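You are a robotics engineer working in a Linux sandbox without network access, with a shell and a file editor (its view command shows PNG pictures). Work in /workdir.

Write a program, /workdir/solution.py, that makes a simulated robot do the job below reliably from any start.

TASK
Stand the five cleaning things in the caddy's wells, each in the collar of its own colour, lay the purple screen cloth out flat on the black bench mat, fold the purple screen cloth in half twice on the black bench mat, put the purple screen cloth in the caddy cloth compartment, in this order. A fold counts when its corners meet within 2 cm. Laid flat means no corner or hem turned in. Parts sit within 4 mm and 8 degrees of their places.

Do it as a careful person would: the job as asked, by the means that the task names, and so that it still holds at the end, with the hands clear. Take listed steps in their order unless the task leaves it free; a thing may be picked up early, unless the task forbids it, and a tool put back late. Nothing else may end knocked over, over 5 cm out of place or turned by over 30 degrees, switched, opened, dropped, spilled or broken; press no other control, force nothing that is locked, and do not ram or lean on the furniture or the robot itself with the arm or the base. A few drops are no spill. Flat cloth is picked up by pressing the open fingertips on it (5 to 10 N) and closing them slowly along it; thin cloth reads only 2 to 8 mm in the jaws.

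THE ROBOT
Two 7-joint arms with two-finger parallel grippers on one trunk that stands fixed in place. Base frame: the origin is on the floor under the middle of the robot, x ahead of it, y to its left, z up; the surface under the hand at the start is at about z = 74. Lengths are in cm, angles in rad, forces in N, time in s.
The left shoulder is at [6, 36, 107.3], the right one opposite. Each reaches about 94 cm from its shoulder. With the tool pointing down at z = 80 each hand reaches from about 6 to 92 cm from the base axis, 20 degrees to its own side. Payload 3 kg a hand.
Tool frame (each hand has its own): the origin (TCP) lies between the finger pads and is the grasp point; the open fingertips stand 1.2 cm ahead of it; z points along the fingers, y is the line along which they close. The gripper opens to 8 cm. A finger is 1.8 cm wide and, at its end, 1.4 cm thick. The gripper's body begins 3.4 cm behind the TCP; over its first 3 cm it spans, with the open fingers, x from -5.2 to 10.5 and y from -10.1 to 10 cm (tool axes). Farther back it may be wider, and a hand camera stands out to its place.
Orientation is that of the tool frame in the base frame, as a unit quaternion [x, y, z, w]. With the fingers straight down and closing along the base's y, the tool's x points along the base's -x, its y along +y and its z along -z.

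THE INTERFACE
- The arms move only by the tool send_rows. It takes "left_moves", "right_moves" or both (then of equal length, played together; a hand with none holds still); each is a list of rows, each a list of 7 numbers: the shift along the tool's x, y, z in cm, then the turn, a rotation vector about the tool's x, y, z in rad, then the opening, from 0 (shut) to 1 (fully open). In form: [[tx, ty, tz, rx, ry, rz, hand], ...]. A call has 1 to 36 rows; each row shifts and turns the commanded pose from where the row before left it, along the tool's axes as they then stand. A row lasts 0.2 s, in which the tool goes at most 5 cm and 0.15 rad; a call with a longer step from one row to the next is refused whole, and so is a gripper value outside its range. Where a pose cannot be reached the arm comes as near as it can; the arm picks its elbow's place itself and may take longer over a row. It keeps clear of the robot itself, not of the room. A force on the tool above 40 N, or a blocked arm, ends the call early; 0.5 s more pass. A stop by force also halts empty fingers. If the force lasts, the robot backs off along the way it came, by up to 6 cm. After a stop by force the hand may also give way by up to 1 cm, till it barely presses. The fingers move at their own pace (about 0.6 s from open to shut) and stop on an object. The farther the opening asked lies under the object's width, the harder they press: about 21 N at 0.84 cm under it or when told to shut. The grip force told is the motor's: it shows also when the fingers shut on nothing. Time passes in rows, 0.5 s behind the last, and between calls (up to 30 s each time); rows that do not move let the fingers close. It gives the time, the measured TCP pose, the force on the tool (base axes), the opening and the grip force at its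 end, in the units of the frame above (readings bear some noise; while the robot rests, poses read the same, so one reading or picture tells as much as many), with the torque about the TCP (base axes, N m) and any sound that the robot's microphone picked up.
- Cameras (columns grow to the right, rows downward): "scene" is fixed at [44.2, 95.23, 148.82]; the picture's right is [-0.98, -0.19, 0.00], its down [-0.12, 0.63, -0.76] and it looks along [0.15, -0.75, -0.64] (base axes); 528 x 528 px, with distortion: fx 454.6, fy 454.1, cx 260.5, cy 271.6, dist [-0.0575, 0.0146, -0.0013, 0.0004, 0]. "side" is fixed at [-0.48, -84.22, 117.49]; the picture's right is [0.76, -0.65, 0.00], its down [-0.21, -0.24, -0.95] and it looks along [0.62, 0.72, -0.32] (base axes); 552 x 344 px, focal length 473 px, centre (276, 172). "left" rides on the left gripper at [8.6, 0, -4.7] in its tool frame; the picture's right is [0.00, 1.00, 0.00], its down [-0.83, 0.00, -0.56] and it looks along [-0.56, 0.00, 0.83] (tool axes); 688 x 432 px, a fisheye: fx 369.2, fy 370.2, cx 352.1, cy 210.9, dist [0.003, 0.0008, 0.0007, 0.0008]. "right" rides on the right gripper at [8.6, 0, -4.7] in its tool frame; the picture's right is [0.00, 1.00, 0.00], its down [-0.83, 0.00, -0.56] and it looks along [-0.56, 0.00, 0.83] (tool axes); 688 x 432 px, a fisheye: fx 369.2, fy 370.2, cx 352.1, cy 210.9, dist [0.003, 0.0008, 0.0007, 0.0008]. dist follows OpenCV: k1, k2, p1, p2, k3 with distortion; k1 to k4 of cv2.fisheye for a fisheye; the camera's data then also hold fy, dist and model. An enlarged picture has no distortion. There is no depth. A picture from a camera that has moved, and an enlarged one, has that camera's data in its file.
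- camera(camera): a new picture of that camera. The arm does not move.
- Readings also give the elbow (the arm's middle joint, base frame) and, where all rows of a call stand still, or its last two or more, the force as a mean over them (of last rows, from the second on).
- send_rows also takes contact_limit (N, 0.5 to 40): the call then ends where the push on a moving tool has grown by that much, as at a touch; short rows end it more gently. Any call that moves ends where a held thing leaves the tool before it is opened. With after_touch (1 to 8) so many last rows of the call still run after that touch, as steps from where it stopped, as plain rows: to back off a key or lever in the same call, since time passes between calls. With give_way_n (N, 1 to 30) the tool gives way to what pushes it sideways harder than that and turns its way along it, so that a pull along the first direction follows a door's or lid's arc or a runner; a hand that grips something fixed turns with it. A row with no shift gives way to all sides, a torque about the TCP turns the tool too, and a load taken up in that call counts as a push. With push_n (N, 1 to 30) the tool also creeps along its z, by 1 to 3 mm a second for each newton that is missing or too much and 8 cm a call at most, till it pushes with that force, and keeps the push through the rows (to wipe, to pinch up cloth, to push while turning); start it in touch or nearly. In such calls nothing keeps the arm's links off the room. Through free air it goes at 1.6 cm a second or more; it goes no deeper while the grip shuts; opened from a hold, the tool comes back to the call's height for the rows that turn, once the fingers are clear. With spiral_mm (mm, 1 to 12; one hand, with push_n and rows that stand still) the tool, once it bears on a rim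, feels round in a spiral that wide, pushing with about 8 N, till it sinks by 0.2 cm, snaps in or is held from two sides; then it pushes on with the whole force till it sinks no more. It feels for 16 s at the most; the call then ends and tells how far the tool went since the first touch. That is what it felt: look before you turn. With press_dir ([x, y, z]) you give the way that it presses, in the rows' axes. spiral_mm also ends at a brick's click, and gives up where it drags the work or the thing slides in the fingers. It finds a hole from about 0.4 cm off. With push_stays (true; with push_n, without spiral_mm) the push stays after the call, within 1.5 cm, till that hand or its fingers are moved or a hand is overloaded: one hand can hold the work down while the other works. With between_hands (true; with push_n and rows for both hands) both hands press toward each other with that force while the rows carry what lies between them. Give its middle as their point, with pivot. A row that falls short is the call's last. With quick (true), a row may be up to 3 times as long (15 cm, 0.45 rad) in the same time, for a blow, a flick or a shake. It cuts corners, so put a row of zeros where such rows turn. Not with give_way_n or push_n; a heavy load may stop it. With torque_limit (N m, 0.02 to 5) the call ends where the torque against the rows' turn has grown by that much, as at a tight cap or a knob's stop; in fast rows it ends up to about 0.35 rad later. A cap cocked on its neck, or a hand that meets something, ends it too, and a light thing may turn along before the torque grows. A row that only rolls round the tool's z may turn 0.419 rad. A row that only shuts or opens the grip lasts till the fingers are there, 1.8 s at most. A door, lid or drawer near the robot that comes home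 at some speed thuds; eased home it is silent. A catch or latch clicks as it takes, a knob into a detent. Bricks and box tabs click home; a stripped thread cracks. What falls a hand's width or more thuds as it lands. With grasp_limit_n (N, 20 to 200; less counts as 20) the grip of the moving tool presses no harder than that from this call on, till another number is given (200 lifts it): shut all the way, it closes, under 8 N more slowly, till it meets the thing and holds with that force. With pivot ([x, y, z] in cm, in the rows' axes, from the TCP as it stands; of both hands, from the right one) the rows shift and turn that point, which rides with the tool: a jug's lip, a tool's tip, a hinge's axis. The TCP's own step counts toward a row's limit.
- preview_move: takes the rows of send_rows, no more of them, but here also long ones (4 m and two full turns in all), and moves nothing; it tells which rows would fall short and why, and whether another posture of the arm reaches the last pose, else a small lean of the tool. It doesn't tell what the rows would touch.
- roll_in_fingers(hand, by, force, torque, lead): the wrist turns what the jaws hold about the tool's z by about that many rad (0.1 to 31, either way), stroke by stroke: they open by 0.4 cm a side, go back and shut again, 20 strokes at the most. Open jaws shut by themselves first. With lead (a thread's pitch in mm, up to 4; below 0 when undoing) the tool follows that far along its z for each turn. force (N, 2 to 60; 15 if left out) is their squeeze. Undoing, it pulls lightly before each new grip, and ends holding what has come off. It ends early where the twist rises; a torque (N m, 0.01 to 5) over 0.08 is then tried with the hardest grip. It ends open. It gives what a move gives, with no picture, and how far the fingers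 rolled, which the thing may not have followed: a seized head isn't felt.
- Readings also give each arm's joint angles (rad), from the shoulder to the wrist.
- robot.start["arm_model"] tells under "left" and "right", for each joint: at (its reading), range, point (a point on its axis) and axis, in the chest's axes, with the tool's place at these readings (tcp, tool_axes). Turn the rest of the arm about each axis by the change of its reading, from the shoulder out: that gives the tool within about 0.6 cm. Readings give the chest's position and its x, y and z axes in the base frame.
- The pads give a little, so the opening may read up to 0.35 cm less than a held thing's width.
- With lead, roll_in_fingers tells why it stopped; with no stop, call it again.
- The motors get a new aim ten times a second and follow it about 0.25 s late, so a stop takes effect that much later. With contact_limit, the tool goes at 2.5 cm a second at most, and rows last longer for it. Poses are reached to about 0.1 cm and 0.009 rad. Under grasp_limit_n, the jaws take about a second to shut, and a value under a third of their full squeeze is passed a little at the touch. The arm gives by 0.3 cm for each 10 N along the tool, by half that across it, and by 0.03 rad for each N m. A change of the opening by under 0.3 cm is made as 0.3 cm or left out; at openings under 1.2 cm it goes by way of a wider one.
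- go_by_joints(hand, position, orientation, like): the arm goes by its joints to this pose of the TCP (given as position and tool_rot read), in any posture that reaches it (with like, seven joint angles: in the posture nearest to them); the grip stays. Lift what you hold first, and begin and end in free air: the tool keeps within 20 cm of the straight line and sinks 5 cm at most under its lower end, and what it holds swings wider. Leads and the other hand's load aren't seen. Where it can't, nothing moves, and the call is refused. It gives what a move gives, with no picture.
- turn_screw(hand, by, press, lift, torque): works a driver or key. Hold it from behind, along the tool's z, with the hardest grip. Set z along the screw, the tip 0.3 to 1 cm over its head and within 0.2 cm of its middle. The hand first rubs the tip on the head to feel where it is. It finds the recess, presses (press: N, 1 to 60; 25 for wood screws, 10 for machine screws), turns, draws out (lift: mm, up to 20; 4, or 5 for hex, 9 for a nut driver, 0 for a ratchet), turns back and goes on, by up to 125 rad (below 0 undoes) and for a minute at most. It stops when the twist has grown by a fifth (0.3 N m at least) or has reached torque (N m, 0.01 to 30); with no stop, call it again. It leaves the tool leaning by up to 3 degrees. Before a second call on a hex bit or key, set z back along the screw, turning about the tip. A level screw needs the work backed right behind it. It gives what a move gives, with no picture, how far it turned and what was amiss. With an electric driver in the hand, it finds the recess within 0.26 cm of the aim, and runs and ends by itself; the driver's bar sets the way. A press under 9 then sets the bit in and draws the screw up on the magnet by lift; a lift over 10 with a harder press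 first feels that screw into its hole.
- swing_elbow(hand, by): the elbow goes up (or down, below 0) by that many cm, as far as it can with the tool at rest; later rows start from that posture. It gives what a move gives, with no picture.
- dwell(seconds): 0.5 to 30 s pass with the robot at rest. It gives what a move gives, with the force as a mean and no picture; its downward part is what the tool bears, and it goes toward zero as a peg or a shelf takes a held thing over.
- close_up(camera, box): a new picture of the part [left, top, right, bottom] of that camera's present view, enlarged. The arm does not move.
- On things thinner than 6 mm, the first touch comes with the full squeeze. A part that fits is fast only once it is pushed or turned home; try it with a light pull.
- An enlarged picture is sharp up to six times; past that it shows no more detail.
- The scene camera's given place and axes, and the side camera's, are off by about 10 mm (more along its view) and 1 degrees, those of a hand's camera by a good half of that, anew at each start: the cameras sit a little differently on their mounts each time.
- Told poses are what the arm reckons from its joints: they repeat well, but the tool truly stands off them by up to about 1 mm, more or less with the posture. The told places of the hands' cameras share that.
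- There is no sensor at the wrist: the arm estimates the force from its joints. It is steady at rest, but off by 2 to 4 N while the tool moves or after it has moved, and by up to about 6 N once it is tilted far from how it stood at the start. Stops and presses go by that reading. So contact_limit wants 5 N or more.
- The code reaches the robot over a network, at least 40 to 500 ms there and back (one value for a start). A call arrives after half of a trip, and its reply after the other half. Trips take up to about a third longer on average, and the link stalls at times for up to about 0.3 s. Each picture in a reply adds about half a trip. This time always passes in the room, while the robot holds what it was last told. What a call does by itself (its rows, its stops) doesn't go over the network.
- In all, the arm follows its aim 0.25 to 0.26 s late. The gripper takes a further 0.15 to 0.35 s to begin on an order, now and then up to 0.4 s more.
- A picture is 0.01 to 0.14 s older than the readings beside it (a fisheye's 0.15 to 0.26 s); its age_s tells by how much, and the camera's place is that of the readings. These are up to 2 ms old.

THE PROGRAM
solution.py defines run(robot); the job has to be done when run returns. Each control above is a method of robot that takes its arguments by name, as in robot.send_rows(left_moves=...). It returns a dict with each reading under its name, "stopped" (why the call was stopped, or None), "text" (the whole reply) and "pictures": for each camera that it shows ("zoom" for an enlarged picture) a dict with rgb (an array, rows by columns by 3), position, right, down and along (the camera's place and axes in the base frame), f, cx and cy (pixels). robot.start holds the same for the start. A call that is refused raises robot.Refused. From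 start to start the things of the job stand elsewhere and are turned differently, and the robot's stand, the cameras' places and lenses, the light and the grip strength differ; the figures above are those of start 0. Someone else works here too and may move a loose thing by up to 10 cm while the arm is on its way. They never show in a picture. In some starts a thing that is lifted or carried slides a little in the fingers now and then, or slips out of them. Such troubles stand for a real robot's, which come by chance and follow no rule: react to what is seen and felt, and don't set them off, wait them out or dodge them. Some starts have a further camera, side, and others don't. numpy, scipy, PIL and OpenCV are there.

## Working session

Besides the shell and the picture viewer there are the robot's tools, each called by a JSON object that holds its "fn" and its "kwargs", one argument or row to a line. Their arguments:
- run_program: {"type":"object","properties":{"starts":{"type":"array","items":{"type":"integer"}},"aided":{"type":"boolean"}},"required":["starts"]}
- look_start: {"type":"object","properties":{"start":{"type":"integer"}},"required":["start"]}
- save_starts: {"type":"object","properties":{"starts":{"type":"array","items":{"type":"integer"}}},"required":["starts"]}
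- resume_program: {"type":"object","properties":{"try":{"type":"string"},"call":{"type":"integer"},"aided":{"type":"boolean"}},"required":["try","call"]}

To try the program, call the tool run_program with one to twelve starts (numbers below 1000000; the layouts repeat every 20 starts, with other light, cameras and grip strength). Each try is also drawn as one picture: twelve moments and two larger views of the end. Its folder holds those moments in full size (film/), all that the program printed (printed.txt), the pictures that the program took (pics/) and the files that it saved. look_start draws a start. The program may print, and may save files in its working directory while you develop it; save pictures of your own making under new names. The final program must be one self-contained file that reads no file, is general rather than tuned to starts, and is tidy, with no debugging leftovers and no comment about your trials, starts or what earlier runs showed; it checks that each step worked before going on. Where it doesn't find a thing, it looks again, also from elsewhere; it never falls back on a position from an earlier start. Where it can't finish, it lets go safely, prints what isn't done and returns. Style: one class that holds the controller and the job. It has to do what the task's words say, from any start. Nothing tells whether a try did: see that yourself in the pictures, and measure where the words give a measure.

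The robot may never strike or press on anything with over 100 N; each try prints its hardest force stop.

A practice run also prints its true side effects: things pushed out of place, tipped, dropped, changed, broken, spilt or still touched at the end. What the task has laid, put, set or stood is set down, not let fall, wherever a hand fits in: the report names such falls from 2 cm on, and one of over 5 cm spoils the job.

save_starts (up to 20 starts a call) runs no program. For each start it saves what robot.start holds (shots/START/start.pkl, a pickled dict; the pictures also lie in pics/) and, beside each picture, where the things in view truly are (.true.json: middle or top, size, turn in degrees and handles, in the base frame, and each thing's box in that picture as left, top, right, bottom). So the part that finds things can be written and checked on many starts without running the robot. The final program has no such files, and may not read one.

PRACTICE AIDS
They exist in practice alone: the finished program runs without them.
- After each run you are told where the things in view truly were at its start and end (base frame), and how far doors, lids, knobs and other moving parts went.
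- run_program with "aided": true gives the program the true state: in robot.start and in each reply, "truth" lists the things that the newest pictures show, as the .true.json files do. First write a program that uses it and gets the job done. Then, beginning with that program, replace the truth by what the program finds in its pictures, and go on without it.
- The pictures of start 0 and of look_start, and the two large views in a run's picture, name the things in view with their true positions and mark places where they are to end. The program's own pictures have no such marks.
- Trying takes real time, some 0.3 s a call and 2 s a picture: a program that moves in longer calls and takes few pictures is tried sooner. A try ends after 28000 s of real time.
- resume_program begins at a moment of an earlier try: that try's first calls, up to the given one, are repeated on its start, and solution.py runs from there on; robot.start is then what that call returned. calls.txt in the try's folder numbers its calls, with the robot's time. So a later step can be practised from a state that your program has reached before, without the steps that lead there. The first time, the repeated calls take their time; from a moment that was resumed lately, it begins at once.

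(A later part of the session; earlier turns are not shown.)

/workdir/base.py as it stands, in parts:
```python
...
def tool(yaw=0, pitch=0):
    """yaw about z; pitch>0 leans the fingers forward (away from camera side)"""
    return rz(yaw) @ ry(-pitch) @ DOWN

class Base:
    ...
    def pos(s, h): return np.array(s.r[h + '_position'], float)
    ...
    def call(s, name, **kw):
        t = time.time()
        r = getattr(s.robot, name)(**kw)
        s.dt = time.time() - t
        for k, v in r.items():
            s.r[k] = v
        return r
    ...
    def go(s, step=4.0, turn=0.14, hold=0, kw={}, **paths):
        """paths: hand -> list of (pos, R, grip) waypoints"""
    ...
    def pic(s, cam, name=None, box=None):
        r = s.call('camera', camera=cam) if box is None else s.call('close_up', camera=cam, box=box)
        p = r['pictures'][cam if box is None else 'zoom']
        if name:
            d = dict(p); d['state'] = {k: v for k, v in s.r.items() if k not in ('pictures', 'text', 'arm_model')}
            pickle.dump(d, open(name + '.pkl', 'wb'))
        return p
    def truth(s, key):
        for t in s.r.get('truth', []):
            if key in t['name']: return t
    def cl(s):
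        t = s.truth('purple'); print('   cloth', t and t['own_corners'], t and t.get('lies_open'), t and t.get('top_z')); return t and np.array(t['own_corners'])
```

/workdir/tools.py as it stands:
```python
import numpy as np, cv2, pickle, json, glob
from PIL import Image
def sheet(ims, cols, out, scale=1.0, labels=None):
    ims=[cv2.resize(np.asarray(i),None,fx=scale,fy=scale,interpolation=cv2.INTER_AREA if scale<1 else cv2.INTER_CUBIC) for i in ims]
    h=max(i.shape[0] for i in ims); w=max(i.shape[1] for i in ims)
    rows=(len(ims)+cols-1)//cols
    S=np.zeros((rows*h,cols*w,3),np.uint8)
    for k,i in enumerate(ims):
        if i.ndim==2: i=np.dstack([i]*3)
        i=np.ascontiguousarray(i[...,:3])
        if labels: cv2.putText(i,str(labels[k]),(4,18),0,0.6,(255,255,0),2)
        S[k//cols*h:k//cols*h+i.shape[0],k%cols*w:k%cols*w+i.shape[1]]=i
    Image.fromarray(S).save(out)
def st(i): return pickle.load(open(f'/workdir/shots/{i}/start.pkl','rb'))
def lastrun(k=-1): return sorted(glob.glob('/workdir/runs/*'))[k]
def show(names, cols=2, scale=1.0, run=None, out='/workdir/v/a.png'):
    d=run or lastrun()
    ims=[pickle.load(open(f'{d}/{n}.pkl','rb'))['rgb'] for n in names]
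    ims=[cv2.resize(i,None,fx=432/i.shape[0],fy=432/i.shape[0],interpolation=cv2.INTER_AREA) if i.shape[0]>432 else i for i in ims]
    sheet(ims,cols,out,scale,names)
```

View /workdir/v/a.png

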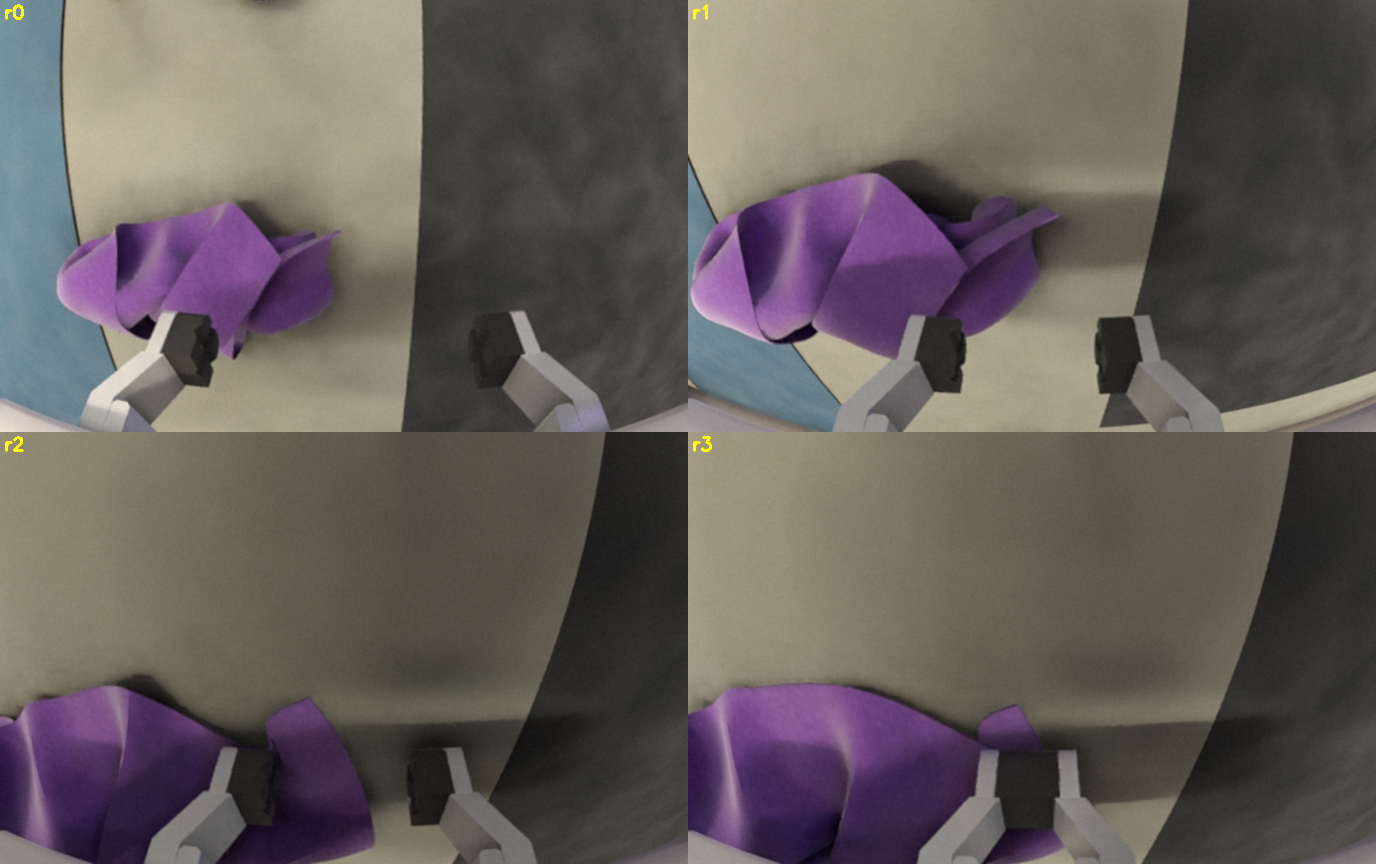

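```bash
cd /workdir; cat >> base.py <<'EOF'
    def pinch(s, hands, g0, n=8, force=7):
        rows = [[0, 0, 0, 0, 0, 0, g0]] * 2 + [[0, 0, 0, 0, 0, 0, g0 * (1 - (i + 1) / n)] for i in range(n)] + [[0, 0, 0, 0, 0, 0, 0]] * 2
        r = s.call('send_rows', **{h + '_moves': rows for h in hands}, push_n=force)
        for h in hands:
            s.grip[h] = 0
            print(f"PINCH t={s.r['time']:.1f} {h} at {s.pos(h)} w {s.r[h+'_grip_width']} F {s.r[h+'_wrist_force']} dt {s.dt:.1f}", r['stopped'], [l for l in r['text'].split('\n') if not l.startswith(('left', 'right', 'chest', 'time'))])
EOF
cat > exp1.py <<'EOF'
def run(robot):
    b = Base(robot)
    c = b.cl()[0]
    b.go(left=[([50, 40, 110], tool(0))], right=[([c[0]+1, c[1]-1, 82], tool(0), 0.5)])
    b.go(right=[([c[0]+0.5, c[1]-1, 75.6], tool(0), 0.5)], step=1); b.cl()
    b.pinch(['right'], 0.5); b.pic('right', 'r0'); b.cl()
    b.go(right=[([c[0], c[1], 100],)]); b.pic('scene', 's0'); b.cl()
    b.go(right=[([c[0], c[1], 125],), ([62, -10, 128],)]); b.pic('scene', 's1'); b.cl()
    b.call('dwell', seconds=1); b.cl()
    b.call('dwell', seconds=1); b.cl()
    b.go(left=[([55, 22, 100], tool(-90, 60))]); b.pic('left', 'l0'); b.pic('side', 's2'); b.cl()
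EOF
cat base.py exp1.py > solution.py
```

```text
(no output)
```

{"fn": "run_program", "kwargs": {
  "starts": [4],
  "aided": true
}}

```text
start 4: the program ran to its end; ended at 23 s after 13 calls; force stops 0; side effects: sc cloth is still touched; picture: runs/004_start4/film.png
truly, at the start (base frame, cm): blue screen spray middle [47.2, -37.8, 79.5], turned 33.0 degrees; red screen brush middle [49.3, 45.6, 78.5], turned -85.0 degrees; green polish jar middle [47.4, 37.2, 76.9], turned -100.0 degrees; yellow swab tube middle [44.9, -48.3, 78.0], turned 116.0 degrees; orange dust blower middle [91.5, -34.7, 79.2], turned 56.0 degrees; purple screen cloth middle [66.6, -43.5, 76.2], its own corners [[62.6, -32.7, 76.5], [68.1, -41.2, 74.1], [72.1, -45.5, 74.2], [63.6, -36.0, 78.2]], 18% lying open; black bench mat top [66.4, 1.0, 74.0], turned -90.0 degrees; caddy cloth compartment top [62.6, 43.5, 74.5], turned 90.0 degrees; screen care caddy middle [65.2, 43.5, 75.5], turned -90.0 degrees
truly, at the end (base frame, cm): blue screen spray middle [47.2, -37.8, 79.5], turned 33.0 degrees; red screen brush middle [49.3, 45.6, 78.5], turned -85.0 degrees; green polish jar middle [47.4, 37.2, 76.9], turned -100.0 degrees; yellow swab tube middle [44.9, -48.3, 78.0], turned 116.0 degrees; orange dust blower middle [91.5, -34.7, 79.2], turned 56.0 degrees; purple screen cloth middle [65.1, -10.1, 108.0], its own corners [[59.9, -9.9, 126.7], [61.6, -12.1, 103.5], [69.7, -11.1, 87.6], [65.0, -7.5, 98.9]], 13% lying open; black bench mat top [66.4, 1.0, 74.0], turned -90.0 degrees; caddy cloth compartment top [62.6, 43.5, 74.5], turned 90.0 degrees; screen care caddy middle [65.2, 43.5, 75.5], turned -90.0 degrees
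   cloth [[62.6, -32.7, 76.5], [68.1, -41.2, 74.1], [72.1, -45.5, 74.2], [63.6, -36.0, 78.2]] 0.18 80.2
t=2.0 left at [ 50.07  40.03 110.02] err [0.07 0.03 0.02] ang 0.2 w 8.0 F [-0.8, 0.6, -1.2] dt 1.0
t=2.0 right at [ 63.64 -33.65  82.03] err [0.04 0.05 0.03] ang 0.2 w 4.01 F [0.2, 1.4, -2.1] dt 1.0
t=4.2 right at [ 63.16 -33.76  75.59] err [ 0.06 -0.06 -0.01] ang 0.3 w 4.01 F [0.0, -0.4, -1.2] dt 4.5
   cloth [[61.0, -34.8, 74.1], [68.1, -41.2, 74.1], [72.1, -45.5, 74.1], [63.1, -36.1, 74.2]] 0.18 80.3
PINCH t=8.8 right at [ 63.25 -33.85  75.46] w 0.17 F [2.0, -1.8, 7.3] dt 11.9 None []
   cloth [[61.1, -33.7, 74.2], [67.9, -41.2, 74.1], [72.4, -45.4, 74.1], [63.2, -34.4, 74.2]] 0.18 80.2
t=11.1 right at [ 62.49 -32.64  99.59] err [-0.11  0.06 -0.41] ang 0.1 w 0.17 F [1.6, 0.1, -1.6] dt 7.0
   cloth [[60.4, -32.6, 98.3], [65.2, -29.0, 74.7], [67.8, -41.8, 83.5], [57.4, -29.8, 74.1]] 0.2 99.8
t=14.6 right at [ 61.97 -10.02 127.99] err [-0.03 -0.02 -0.01] ang 0.4 w 0.17 F [0.4, 0.0, -1.1] dt 5.9
   cloth [[59.8, -9.9, 126.7], [61.6, -10.7, 103.3], [70.0, -6.7, 87.8], [64.0, -5.5, 99.1]] 0.13 128.1
   cloth [[59.8, -10.0, 126.7], [61.4, -12.3, 103.6], [70.1, -10.8, 87.7], [64.6, -7.5, 98.8]] 0.13 128.1
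   cloth [[59.8, -10.0, 126.7], [61.6, -12.0, 103.4], [69.7, -10.6, 87.6], [65.1, -7.5, 98.9]] 0.12 128.1
t=22.3 left at [ 54.89  21.97 100.04] err [-0.11 -0.03  0.04] ang 0.2 w 8.0 F [0.3, -2.6, -2.5] dt 5.3
   cloth [[59.9, -9.9, 126.7], [61.6, -12.1, 103.5], [69.7, -11.1, 87.6], [65.0, -7.6, 98.8]] 0.13 128.1
```

```bash
cd /workdir; python3 -c "
from tools import *
show(['r0','s1','l0','s2'])"
```

```text
(no output)
```

View /workdir/v/a.png

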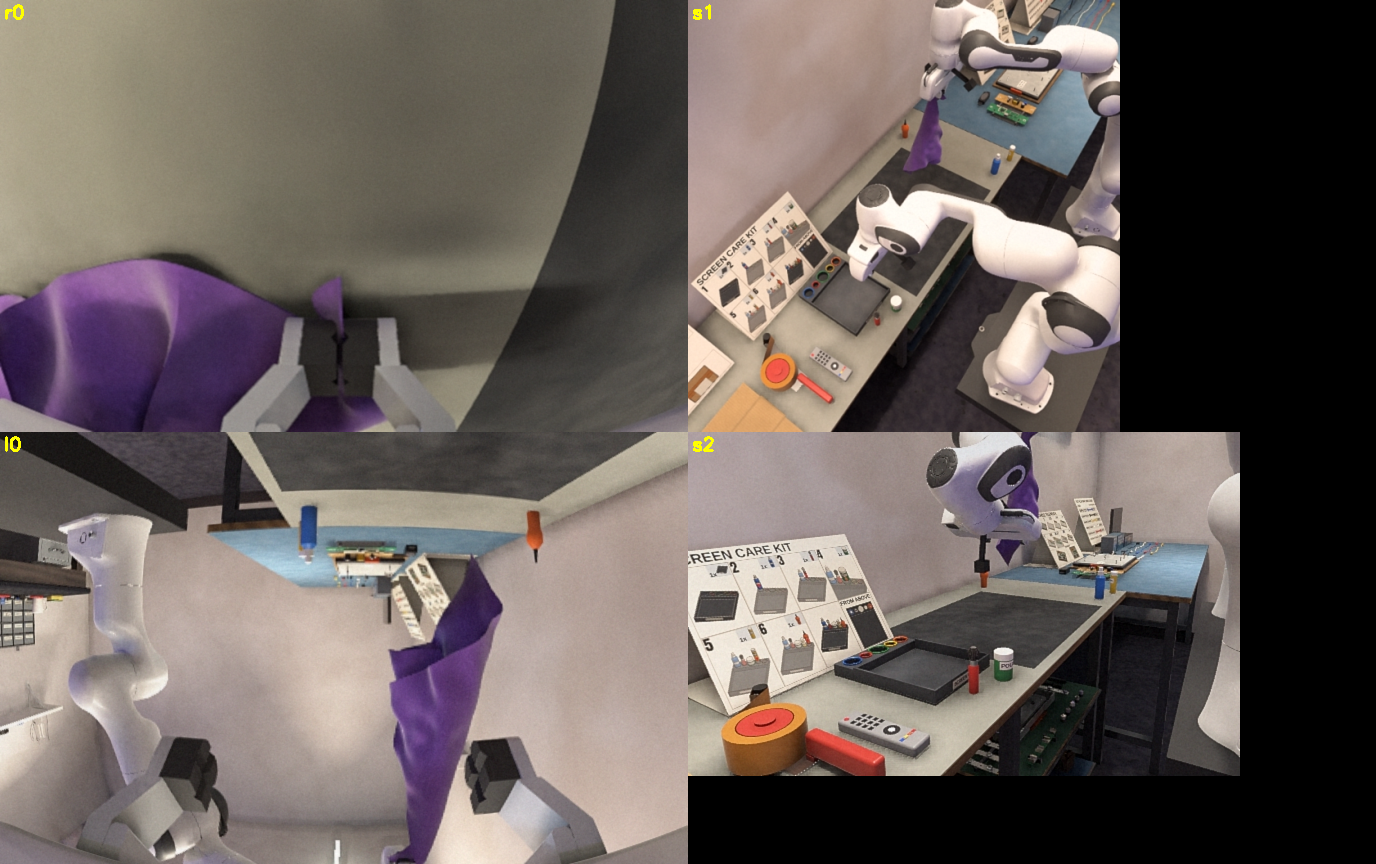

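```bash
cd /workdir; cat > exp1.py <<'EOF'
def run(robot):
    b = Base(robot)
    c = b.cl()[0]; m = np.array(b.truth('mat')['top']); cen = np.array(b.truth('purple')['centre'])
    u = (cen - c)[:2]; u /= np.linalg.norm(u)
    p = c[:2] + 1.2 * u
    yaw = np.degrees(np.arctan2(u[1], u[0])); print('yaw', yaw)
    yaw = -45
    b.go(left=[([50, 40, 110], tool(0))], right=[([*p, 100], tool(yaw), 0.5), ([*p, 82], tool(yaw), 0.5)])
    b.go(right=[([*p, 75.6],)], step=1); b.cl()
    b.pinch(['right'], 0.5, n=4); b.pic('right', 'r0'); b.cl()
    b.go(right=[([c[0], c[1], 120],), ([m[0], m[1] - 25, 120], tool(-90))], hold=3); b.cl()
    b.go(right=[([m[0], m[1] - 25, 114],), ([m[0], m[1] + 5, 82],), ([m[0], m[1] + 20, 77],)], step=3); b.cl()
    b.go(right=[(None, None, 0.5), (None, None, 0.5), (None, None, 0.5), ([m[0], m[1] + 22, 90],), ([m[0] - 3, m[1], 105], tool(0, -25), 1)]); b.cl()
    b.pic('right', 'r1')
EOF
cat base.py exp1.py > solution.py
```

```text
(no output)
```

{"fn": "run_program", "kwargs": {
  "starts": [1,3,4,6,10,13],
  "aided": true
}}

```text
start 1: the program ran to its end; ended at 31 s after 8 calls; force stops 0; side effects: sc cloth is still touched; picture: runs/005_start1/film.png
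truly, at the start (base frame, cm): blue screen spray middle [52.9, -37.1, 79.5], turned 47.0 degrees; red screen brush middle [52.3, 38.4, 78.5], turned -95.0 degrees; green polish jar middle [54.9, 53.0, 76.9], turned -134.0 degrees; yellow swab tube middle [50.2, -42.6, 78.0], turned 51.0 degrees; orange dust blower middle [78.0, -52.9, 79.2], turned 18.0 degrees; purple screen cloth middle [65.9, -50.5, 76.0], its own corners [[61.2, -40.0, 76.0], [65.8, -48.4, 74.1], [73.6, -52.0, 74.1], [67.4, -43.0, 74.5]], 21% lying open; black bench mat top [71.5, -4.0, 74.0], turned -90.0 degrees; caddy cloth compartment top [67.6, 38.5, 74.5], turned 90.0 degrees; screen care caddy middle [70.2, 38.5, 75.5], turned -90.0 degrees
truly, at the end (base frame, cm): blue screen spray middle [52.9, -37.1, 79.5], turned 47.0 degrees; red screen brush middle [52.3, 38.4, 78.5], turned -95.0 degrees; green polish jar middle [54.9, 53.0, 76.9], turned -134.0 degrees; yellow swab tube middle [50.2, -42.6, 78.0], turned 51.0 degrees; orange dust blower middle [78.0, -52.9, 79.2], turned 18.0 degrees; purple screen cloth middle [72.4, -10.0, 74.6], its own corners [[70.1, 10.5, 78.8], [79.9, -15.7, 76.2], [75.3, -27.9, 74.1], [60.1, -16.0, 74.1]], 43% lying open; black bench mat top [71.5, -4.0, 74.0], turned -90.0 degrees; caddy cloth compartment top [67.6, 38.5, 74.5], turned 90.0 degrees; screen care caddy middle [70.2, 38.5, 75.5], turned -90.0 degrees; short light strip middle [68.9, 15.4, 45.6], turned 0.0 degrees; short light strip middle [68.9, 20.0, 45.6], turned -180.0 degrees; backlight pan middle [68.5, -4.0, 45.3], turned -90.0 degrees; green job board middle [75.7, -4.0, 44.0], turned -90.0 degrees; green feed bar middle [51.9, 9.0, 45.7], turned 0.0 degrees; grey replacement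 remote middle [58.7, 60.5, 74.9], turned 2.0 degrees; caddy leaflet middle [94.9, 49.2, 87.3], turned -89.0 degrees
   cloth [[61.2, -40.0, 76.0], [65.8, -48.4, 74.1], [73.6, -52.0, 74.1], [67.4, -43.0, 74.5]] 0.21 79.7
yaw -65.88580146069303
t=2.8 left at [ 49.98  39.97 109.96] err [-0.02 -0.03 -0.04] ang 0.1 w 7.99 F [-0.7, 0.0, 0.0] dt 1.6
t=2.8 right at [ 61.69 -41.12  82.03] err [-0.   -0.02  0.03] ang 0.1 w 4.0 F [0.1, 1.6, 2.8] dt 1.6
t=4.8 right at [ 61.7  -41.08  75.57] err [ 0.01  0.02 -0.03] ang 0.0 w 4.0 F [0.6, 2.4, -0.6] dt 2.2
   cloth [[61.3, -39.8, 76.5], [65.8, -48.4, 74.1], [73.6, -52.0, 74.1], [67.4, -43.1, 74.5]] 0.21 79.7
PINCH t=18.7 right at [ 61.73 -41.09  75.22] w 0.21 F [-0.2, -0.8, 7.2] dt 26.7 None []
   cloth [[60.7, -40.1, 76.7], [65.8, -48.4, 74.1], [73.6, -52.0, 74.1], [67.4, -43.0, 74.4]] 0.2 79.7
t=23.6 right at [ 71.35 -29.04 119.74] err [-0.15 -0.04 -0.26] ang 0.3 w 0.2 F [-0.4, 0.5, 0.2] dt 15.7
   cloth [[71.3, -28.0, 121.4], [73.8, -29.1, 92.9], [73.8, -30.4, 78.6], [71.8, -40.0, 94.3]] 0.09 121.6
t=28.8 right at [71.43 10.53 78.73] err [-0.07 -5.47  1.73] ang 0.3 w 0.2 F [0.1, 1.0, 2.2] dt 15.5
   cloth [[71.4, 11.6, 80.4], [79.8, -15.7, 76.3], [75.3, -27.9, 74.1], [60.1, -16.0, 74.1]] 0.42 80.6
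t=30.6 right at [71.41 10.71 79.1 ] err [  2.91  14.71 -25.9 ] ang 92.6 w 3.99 F [-0.9, 1.4, 0.5] dt 4.4
   cloth [[70.2, 10.4, 78.9], [79.9, -15.7, 76.2], [75.3, -27.9, 74.1], [60.1, -16.0, 74.1]] 0.43 78.9

start 3: the program ran to its end; ended at 23 s after 8 calls; force stops 0; side effects: none; picture: runs/005_start3/film.png
truly, at the start (base frame, cm): blue screen spray middle [52.3, -22.3, 79.5], turned 48.0 degrees; red screen brush middle [54.4, 56.0, 78.5], turned -82.0 degrees; green polish jar middle [53.0, 45.2, 76.9], turned -123.0 degrees; yellow swab tube middle [55.7, -29.6, 78.0], turned 136.0 degrees; orange dust blower middle [80.6, -28.7, 79.2], turned 29.0 degrees; purple screen cloth middle [70.9, -33.5, 75.9], its own corners [[67.1, -23.6, 76.6], [70.9, -31.4, 74.1], [77.2, -35.2, 74.1], [69.5, -25.7, 77.5]], 21% lying open; black bench mat top [71.4, 11.0, 74.0], turned -90.0 degrees; caddy cloth compartment top [67.6, 53.5, 74.5], turned 90.0 degrees; screen care caddy middle [70.2, 53.5, 75.5], turned -90.0 degrees
truly, at the end (base frame, cm): blue screen spray middle [52.3, -22.3, 79.5], turned 48.0 degrees; red screen brush middle [54.4, 56.0, 78.5], turned -82.0 degrees; green polish jar middle [53.0, 45.2, 76.9], turned -123.0 degrees; yellow swab tube middle [55.7, -29.6, 78.0], turned 136.0 degrees; orange dust blower middle [80.6, -28.7, 79.2], turned 29.0 degrees; purple screen cloth middle [70.6, 5.3, 75.5], its own corners [[73.0, 20.8, 75.7], [76.7, 4.8, 74.1], [66.5, -5.7, 74.1], [72.7, -6.9, 75.0]], 28% lying open; black bench mat top [71.4, 11.0, 74.0], turned -90.0 degrees; caddy cloth compartment top [67.6, 53.5, 74.5], turned 90.0 degrees; backlight pan middle [68.5, 11.0, 45.3], turned -90.0 degrees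; screen care caddy middle [70.2, 53.5, 75.5], turned -90.0 degrees; green job board middle [75.7, 11.0, 44.0], turned -90.0 degrees
   cloth [[67.1, -23.6, 76.6], [70.9, -31.4, 74.1], [77.2, -35.2, 74.1], [69.5, -25.7, 77.5]] 0.21 79.8
yaw -69.00128096561292
t=3.0 left at [ 49.97  39.99 109.97] err [-0.03 -0.01 -0.03] ang 0.0 w 8.01 F [-0.5, 1.0, -0.9] dt 1.7
t=3.0 right at [ 67.54 -24.79  82.04] err [ 0.01 -0.07  0.04] ang 0.1 w 4.0 F [-0.6, -0.9, -0.1] dt 1.7
t=5.2 right at [ 67.42 -24.73  75.58] err [-0.11 -0.01 -0.02] ang 0.0 w 4.0 F [1.7, -0.3, 0.8] dt 2.9
   cloth [[67.0, -23.7, 77.1], [70.9, -31.4, 74.1], [77.2, -35.2, 74.1], [69.5, -25.7, 77.5]] 0.21 79.8
PINCH t=10.0 right at [ 67.55 -24.73  75.28] w 0.26 F [-0.4, 0.2, 7.0] dt 12.2 None []
   cloth [[66.5, -23.6, 76.5], [71.3, -31.1, 74.1], [77.3, -35.3, 74.1], [70.4, -24.8, 77.1]] 0.2 79.7
t=15.6 right at [ 71.39 -14.1  119.65] err [-0.01 -0.1  -0.35] ang 0.2 w 0.26 F [0.1, -0.5, 0.2] dt 17.0
   cloth [[71.4, -12.7, 120.9], [79.4, -18.9, 108.5], [65.5, -15.6, 88.2], [70.6, -25.7, 95.6]] 0.11 121.7
t=19.7 right at [71.44 11.17 87.21] err [  0.04 -19.83  10.21] ang 0.4 w 0.26 F [2.3, -0.8, 0.7] dt 14.6
   cloth [[71.4, 12.6, 88.4], [76.5, 5.8, 74.9], [66.5, -5.7, 74.1], [72.8, -7.0, 75.0]] 0.2 89.3
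t=21.8 right at [71.35 11.34 87.26] err [  2.95   0.34 -17.74] ang 92.5 w 3.95 F [-0.3, -0.6, 0.5] dt 4.1
   cloth [[73.0, 20.8, 75.7], [76.7, 4.8, 74.1], [66.5, -5.7, 74.1], [72.7, -6.9, 75.0]] 0.28 79.4

start 4: the program ran to its end; ended at 27 s after 8 calls; force stops 0; side effects: none; picture: runs/005_start4/film.png
truly, at the start (base frame, cm): blue screen spray middle [47.2, -37.8, 79.5], turned 33.0 degrees; red screen brush middle [49.3, 45.6, 78.5], turned -85.0 degrees; green polish jar middle [47.4, 37.2, 76.9], turned -100.0 degrees; yellow swab tube middle [44.9, -48.3, 78.0], turned 116.0 degrees; orange dust blower middle [91.5, -34.7, 79.2], turned 56.0 degrees; purple screen cloth middle [66.6, -43.5, 76.2], its own corners [[62.6, -32.7, 76.5], [68.1, -41.2, 74.1], [72.1, -45.5, 74.2], [63.6, -36.0, 78.2]], 18% lying open; black bench mat top [66.4, 1.0, 74.0], turned -90.0 degrees; caddy cloth compartment top [62.6, 43.5, 74.5], turned 90.0 degrees; screen care caddy middle [65.2, 43.5, 75.5], turned -90.0 degrees
truly, at the end (base frame, cm): blue screen spray middle [47.2, -37.8, 79.5], turned 33.0 degrees; red screen brush middle [49.3, 45.6, 78.5], turned -85.0 degrees; green polish jar middle [47.4, 37.2, 76.9], turned -100.0 degrees; yellow swab tube middle [44.9, -48.3, 78.0], turned 116.0 degrees; orange dust blower middle [91.5, -34.7, 79.2], turned 56.0 degrees; purple screen cloth middle [64.1, 1.4, 75.4], its own corners [[66.7, 17.7, 76.1], [70.1, 3.3, 74.1], [71.1, -4.8, 74.3], [60.3, -7.6, 74.1]], 30% lying open; black bench mat top [66.4, 1.0, 74.0], turned -90.0 degrees; caddy cloth compartment top [62.6, 43.5, 74.5], turned 90.0 degrees; screen care caddy middle [65.2, 43.5, 75.5], turned -90.0 degrees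; short light strip middle [63.9, 20.4, 45.6], turned 0.0 degrees; short light strip middle [63.9, 25.0, 45.6], turned 180.0 degrees; short light strip middle [63.9, 29.6, 45.6], turned 0.0 degrees; backlight pan middle [63.5, 1.0, 45.3], turned -90.0 degrees; green feed bar middle [46.9, 14.0, 45.7], turned 0.0 degrees; green job board middle [70.7, 1.0, 44.0], turned -90.0 degrees; caddy leaflet middle [89.6, 53.2, 87.3], turned -90.0 degrees
   cloth [[62.6, -32.7, 76.5], [68.1, -41.2, 74.1], [72.1, -45.5, 74.2], [63.6, -36.0, 78.2]] 0.18 80.2
yaw -69.67686317033709
t=2.8 left at [ 50.06  40.02 110.03] err [0.06 0.02 0.03] ang 0.1 w 8.0 F [-2.0, -0.5, 0.3] dt 1.6
t=2.8 right at [ 63.05 -33.78  82.02] err [0.03 0.05 0.02] ang 0.2 w 4.01 F [1.9, -0.8, -2.5] dt 1.6
t=4.9 right at [ 63.   -33.89  75.5 ] err [-0.02 -0.06 -0.1 ] ang 0.1 w 4.01 F [0.4, 0.6, -1.3] dt 1.1
   cloth [[62.6, -32.7, 76.5], [68.1, -41.2, 74.1], [72.1, -45.5, 74.2], [63.6, -36.0, 78.2]] 0.18 80.2
PINCH t=12.7 right at [ 63.02 -33.95  75.18] w 0.21 F [1.3, -1.6, 6.7] dt 14.2 None []
   cloth [[62.1, -32.9, 76.4], [68.1, -41.2, 74.1], [72.1, -45.5, 74.2], [63.3, -36.0, 77.9]] 0.17 80.2
t=17.8 right at [ 66.32 -24.07 119.78] err [-0.08 -0.07 -0.22] ang 0.5 w 0.21 F [0.7, 1.1, -0.9] dt 14.4
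   cloth [[66.3, -23.0, 121.2], [68.6, -25.8, 105.1], [70.5, -31.6, 94.5], [62.3, -20.9, 93.1]] 0.09 121.7
t=24.1 right at [66.78 16.23 78.61] err [ 0.38 -4.77  1.61] ang 0.7 w 0.21 F [0.5, 0.8, -0.3] dt 16.5
   cloth [[66.8, 17.3, 80.0], [70.1, 3.3, 74.1], [71.2, -4.8, 74.3], [60.3, -7.6, 74.1]] 0.29 80.5
t=26.3 right at [66.67 16.64 79.61] err [  3.27  15.64 -25.39] ang 92.6 w 4.01 F [-0.3, 0.8, -1.8] dt 3.1
   cloth [[66.7, 17.7, 76.1], [70.1, 3.3, 74.1], [71.1, -4.8, 74.3], [60.3, -7.6, 74.1]] 0.3 79.2

start 6: the program ran to its end; ended at 29 s after 8 calls; force stops 0; side effects: none; picture: runs/005_start6/film.png
truly, at the start (base frame, cm): blue screen spray middle [41.9, -36.0, 79.5], turned -177.0 degrees; red screen brush middle [41.7, 42.8, 78.5], turned -81.0 degrees; green polish jar middle [38.6, 28.2, 76.9], turned -177.0 degrees; yellow swab tube middle [40.5, -48.4, 78.0], turned 146.0 degrees; orange dust blower middle [89.0, -40.8, 79.2], turned -153.0 degrees; purple screen cloth middle [59.6, -49.7, 75.7], its own corners [[55.7, -39.7, 76.6], [58.5, -48.1, 74.1], [64.8, -50.8, 74.1], [61.3, -42.2, 74.4]], 22% lying open; black bench mat top [61.5, -4.0, 74.0], turned -90.0 degrees; caddy cloth compartment top [57.6, 38.5, 74.5], turned 90.0 degrees; screen care caddy middle [60.2, 38.5, 75.5], turned -90.0 degrees
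truly, at the end (base frame, cm): blue screen spray middle [41.9, -36.0, 79.5], turned -177.0 degrees; red screen brush middle [41.7, 42.8, 78.5], turned -81.0 degrees; green polish jar middle [38.6, 28.2, 76.9], turned -177.0 degrees; yellow swab tube middle [40.5, -48.4, 78.0], turned 146.0 degrees; orange dust blower middle [89.0, -40.8, 79.2], turned -153.0 degrees; purple screen cloth middle [61.6, 0.7, 75.1], its own corners [[63.4, 17.7, 77.1], [63.5, -1.5, 74.0], [64.1, -16.6, 74.1], [66.6, -12.0, 74.1]], 34% lying open; black bench mat top [61.5, -4.0, 74.0], turned -90.0 degrees; caddy cloth compartment top [57.6, 38.5, 74.5], turned 90.0 degrees; screen care caddy middle [60.2, 38.5, 75.5], turned -90.0 degrees; grey replacement remote middle [48.7, 60.5, 74.9], turned 2.0 degrees; caddy leaflet middle [84.7, 49.0, 87.3], turned -90.0 degrees
   cloth [[55.7, -39.7, 76.6], [58.5, -48.1, 74.1], [64.8, -50.8, 74.1], [61.3, -42.2, 74.4]] 0.22 79.1
yaw -68.69421638217123
t=3.0 left at [ 50.03  40.   110.04] err [0.03 0.   0.04] ang 0.1 w 7.99 F [-0.2, 0.4, -1.1] dt 1.6
t=3.0 right at [ 56.11 -40.85  82.02] err [-0.03 -0.03  0.02] ang 0.1 w 4.0 F [-1.4, 0.4, 1.2] dt 1.6
t=5.2 right at [ 56.21 -40.83  75.57] err [ 0.07 -0.01 -0.03] ang 0.2 w 4.0 F [-0.6, -1.7, 0.4] dt 2.8
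   cloth [[55.2, -39.9, 76.0], [58.5, -48.1, 74.1], [64.8, -50.8, 74.1], [61.3, -42.1, 74.4]] 0.22 79.1
PINCH t=13.1 right at [ 56.24 -40.84  75.42] w 0.26 F [-0.7, -0.1, 7.5] dt 17.1 None []
   cloth [[55.5, -40.1, 76.9], [58.7, -48.1, 74.1], [64.8, -50.8, 74.1], [61.4, -42.1, 74.4]] 0.21 79.0
t=18.5 right at [ 61.36 -28.95 119.68] err [-0.14  0.05 -0.32] ang 0.4 w 0.22 F [-0.6, 0.5, -0.5] dt 15.3
   cloth [[61.4, -28.0, 121.3], [63.1, -27.1, 102.0], [61.2, -27.9, 85.4], [65.4, -37.9, 93.8]] 0.11 121.3
t=23.8 right at [61.7  15.92 76.96] err [ 0.2  -0.08 -0.04] ang 0.2 w 0.22 F [-0.5, -0.8, 1.4] dt 14.5
   cloth [[61.7, 16.8, 78.5], [63.5, -1.6, 74.0], [64.1, -16.6, 74.1], [66.6, -12.0, 74.1]] 0.33 78.8
t=28.7 right at [ 58.42  -4.06 104.97] err [-0.08 -0.06 -0.03] ang 0.4 w 7.99 F [2.2, 1.7, 0.7] dt 5.4
   cloth [[63.4, 17.7, 77.1], [63.5, -1.5, 74.0], [64.1, -16.6, 74.1], [66.6, -12.0, 74.1]] 0.34 78.0

start 10: the program ran to its end; ended at 29 s after 8 calls; force stops 0; side effects: none; picture: runs/005_start10/film.png
truly, at the start (base frame, cm): blue screen spray middle [56.6, -24.3, 79.5], turned -117.0 degrees; red screen brush middle [52.0, 57.4, 78.5], turned -97.0 degrees; green polish jar middle [49.4, 46.8, 76.9], turned 10.0 degrees; yellow swab tube middle [58.4, -37.7, 78.0], turned 145.0 degrees; orange dust blower middle [80.7, -26.3, 79.2], turned -57.0 degrees; purple screen cloth middle [68.5, -34.3, 75.7], its own corners [[63.3, -23.6, 75.9], [67.3, -31.1, 74.1], [77.2, -40.3, 74.1], [71.5, -26.5, 74.2]], 25% lying open; black bench mat top [71.4, 11.0, 74.0], turned -90.0 degrees; caddy cloth compartment top [67.6, 53.5, 74.5], turned 90.0 degrees
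truly, at the end (base frame, cm): blue screen spray middle [56.6, -24.3, 79.5], turned -117.0 degrees; red screen brush middle [52.0, 57.4, 78.5], turned -97.0 degrees; green polish jar middle [49.4, 46.8, 76.9], turned 10.0 degrees; yellow swab tube middle [58.4, -37.7, 78.0], turned 145.0 degrees; orange dust blower middle [80.7, -26.3, 79.2], turned -57.0 degrees; purple screen cloth middle [71.3, 4.5, 75.4], its own corners [[72.5, 19.4, 76.6], [74.2, 7.1, 74.6], [71.5, -7.3, 74.1], [73.9, -7.7, 74.1]], 28% lying open; black bench mat top [71.4, 11.0, 74.0], turned -90.0 degrees; caddy cloth compartment top [67.6, 53.5, 74.5], turned 90.0 degrees; backlight pan middle [68.5, 11.0, 45.3], turned -90.0 degrees; screen care caddy middle [70.2, 53.5, 75.5], turned -90.0 degrees; green job board middle [75.7, 11.0, 44.0], turned -90.0 degrees
   cloth [[63.3, -23.6, 75.9], [67.3, -31.1, 74.1], [77.2, -40.3, 74.1], [71.5, -26.5, 74.2]] 0.25 78.9
yaw -64.08111442895355
t=3.0 left at [ 50.06  40.02 109.97] err [ 0.06  0.02 -0.03] ang 0.1 w 8.0 F [-0.9, -1.2, 0.2] dt 1.9
t=3.0 right at [ 63.8  -24.73  81.94] err [-0.02 -0.05 -0.06] ang 0.3 w 4.0 F [-0.6, 1.1, -1.5] dt 1.9
t=5.0 right at [ 63.84 -24.65  75.63] err [0.02 0.03 0.03] ang 0.0 w 4.0 F [0.1, 0.8, -2.7] dt 2.0
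   cloth [[63.3, -23.6, 75.9], [67.3, -31.1, 74.1], [77.2, -40.3, 74.1], [71.5, -26.5, 74.2]] 0.25 78.9
PINCH t=17.6 right at [ 63.86 -24.7   75.28] w 0.28 F [-2.2, -1.5, 6.4] dt 24.2 None []
   cloth [[62.9, -23.8, 76.1], [67.3, -31.1, 74.1], [77.2, -40.3, 74.1], [71.5, -26.5, 74.1]] 0.25 78.9
t=22.7 right at [ 71.52 -13.93 119.56] err [ 0.12  0.07 -0.44] ang 0.3 w 0.26 F [-0.7, 0.3, -3.3] dt 14.5
   cloth [[71.5, -12.8, 120.4], [73.3, -16.6, 105.6], [72.5, -15.3, 87.4], [74.9, -24.6, 96.0]] 0.11 122.0
t=26.5 right at [71.27 11.43 87.13] err [ -0.13 -19.57  10.13] ang 0.5 w 0.26 F [2.7, 0.1, -2.6] dt 11.3
   cloth [[71.3, 12.6, 88.0], [73.8, 7.0, 74.1], [71.5, -7.3, 74.1], [74.0, -8.0, 74.1]] 0.2 89.6
t=28.6 right at [71.26 11.45 87.12] err [  2.86   0.45 -17.88] ang 92.6 w 3.96 F [1.6, 0.9, -1.5] dt 4.1
   cloth [[72.5, 19.4, 76.6], [74.2, 7.1, 74.6], [71.5, -7.3, 74.1], [73.9, -7.7, 74.1]] 0.28 78.4

start 13: the program ran to its end; ended at 22 s after 8 calls; force stops 1, the hardest at 40 N; side effects: none; picture: runs/005_start13/film.png
truly, at the start (base frame, cm): blue screen spray middle [52.1, -57.9, 79.5], turned 126.0 degrees; red screen brush middle [46.4, 24.9, 78.5], turned -70.0 degrees; green polish jar middle [45.4, 40.0, 76.9], turned -111.0 degrees; yellow swab tube middle [47.2, -51.8, 78.0], turned -130.0 degrees; orange dust blower middle [88.9, -42.6, 79.2], turned 137.0 degrees; purple screen cloth middle [68.0, -51.6, 75.6], its own corners [[60.5, -41.6, 76.2], [65.9, -48.8, 74.1], [73.8, -53.1, 74.1], [68.6, -43.6, 74.1]], 26% lying open; black bench mat top [66.5, -9.0, 74.0], turned -90.0 degrees; caddy cloth compartment top [62.6, 33.5, 74.5], turned 90.0 degrees; screen care caddy middle [65.2, 33.5, 75.5], turned -90.0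 degrees; caddy leaflet middle [89.7, 44.0, 87.3], turned -90.0 degrees
truly, at the end (base frame, cm): blue screen spray middle [52.1, -57.9, 79.5], turned 126.0 degrees; red screen brush middle [46.4, 24.9, 78.5], turned -70.0 degrees; green polish jar middle [45.4, 40.0, 76.9], turned -111.0 degrees; yellow swab tube middle [47.2, -51.8, 78.0], turned -130.0 degrees; orange dust blower middle [88.9, -42.6, 79.2], turned 137.0 degrees; purple screen cloth middle [68.0, -51.6, 75.6], its own corners [[60.5, -41.6, 76.2], [65.9, -48.8, 74.1], [73.8, -53.1, 74.1], [68.6, -43.6, 74.1]], 26% lying open; black bench mat top [66.5, -9.0, 74.0], turned -90.0 degrees; caddy cloth compartment top [62.6, 33.5, 74.5], turned 90.0 degrees; grey replacement remote middle [53.7, 55.5, 74.9], turned 2.0 degrees; screen care caddy middle [65.2, 33.5, 75.5], turned -90.0 degrees; red tape gun middle [61.0, 66.1, 76.9], turned 0.0 degrees
   cloth [[60.5, -41.6, 76.2], [65.9, -48.8, 74.1], [73.8, -53.1, 74.1], [68.6, -43.6, 74.1]] 0.26 78.6
yaw -53.13010235415599
t=3.0 left at [ 49.99  40.04 109.96] err [-0.01  0.04 -0.04] ang 0.1 w 8.01 F [-1.1, -0.5, 1.4] dt 1.8
t=3.0 right at [ 61.14 -42.62  82.  ] err [-0.08 -0.06  0.  ] ang 0.2 w 3.99 F [0.4, 1.9, -0.2] dt 1.8
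t=5.1 right at [ 61.26 -42.48  75.6 ] err [0.04 0.08 0.  ] ang 0.2 w 3.99 F [-0.8, 1.4, 0.3] dt 1.9
   cloth [[60.5, -41.6, 76.2], [65.9, -48.8, 74.1], [73.8, -53.1, 74.1], [68.6, -43.6, 74.1]] 0.26 78.6
PINCH t=6.5 right at [ 61.37 -42.47  75.23] w 3.0 F [-0.8, 0.2, 0.8] dt 2.5 stopped in row 3 (right hand): the force on the tool passed its limit at 40 N (the readings are from after the stop); the commanded pose is now the measured one ['stops so far: 1, the hardest at 40 N', 'stopped in row 3 (right hand): the force on the tool passed its limit at 40 N (the readings are from after the stop); the commanded pose is now the measured one']
   cloth [[60.5, -41.6, 76.2], [65.9, -48.8, 74.1], [73.8, -53.1, 74.1], [68.6, -43.6, 74.1]] 0.26 78.6
t=11.6 right at [ 66.34 -34.02 119.94] err [-0.16 -0.02 -0.06] ang 0.3 w 0.0 F [-1.6, 0.4, -1.2] dt 4.1
   cloth [[60.5, -41.6, 76.2], [65.9, -48.8, 74.1], [73.8, -53.1, 74.1], [68.6, -43.6, 74.1]] 0.26 78.6
t=16.8 right at [66.34 10.97 77.  ] err [-0.16 -0.03  0.  ] ang 0.1 w 0.0 F [-0.9, -1.4, 0.3] dt 3.1
   cloth [[60.5, -41.6, 76.2], [65.9, -48.8, 74.1], [73.8, -53.1, 74.1], [68.6, -43.6, 74.1]] 0.26 78.6
t=21.7 right at [ 63.64  -8.97 104.9 ] err [ 0.14  0.03 -0.1 ] ang 0.3 w 8.01 F [0.2, 0.3, -1.3] dt 2.7
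   cloth [[60.5, -41.6, 76.2], [65.9, -48.8, 74.1], [73.8, -53.1, 74.1], [68.6, -43.6, 74.1]] 0.26 78.6
```

```bash
cd /workdir; cat >> tools.py <<'EOF'
def showruns(n, names, cols=3, scale=0.7, out='/workdir/v/a.png'):
    ims=[];lab=[]
    for d in sorted(glob.glob('/workdir/runs/*'))[-n:]:
        for k in names:
            try: ims.append(pickle.load(open(f'{d}/{k}.pkl','rb'))['rgb']); lab.append(d.split('/')[-1]+' '+k)
            except FileNotFoundError: pass
    sheet(ims,cols,out,scale,lab)
EOF
python3 -c "
from tools import *
showruns(6,['r1'])"
```

```text
(no output)
```

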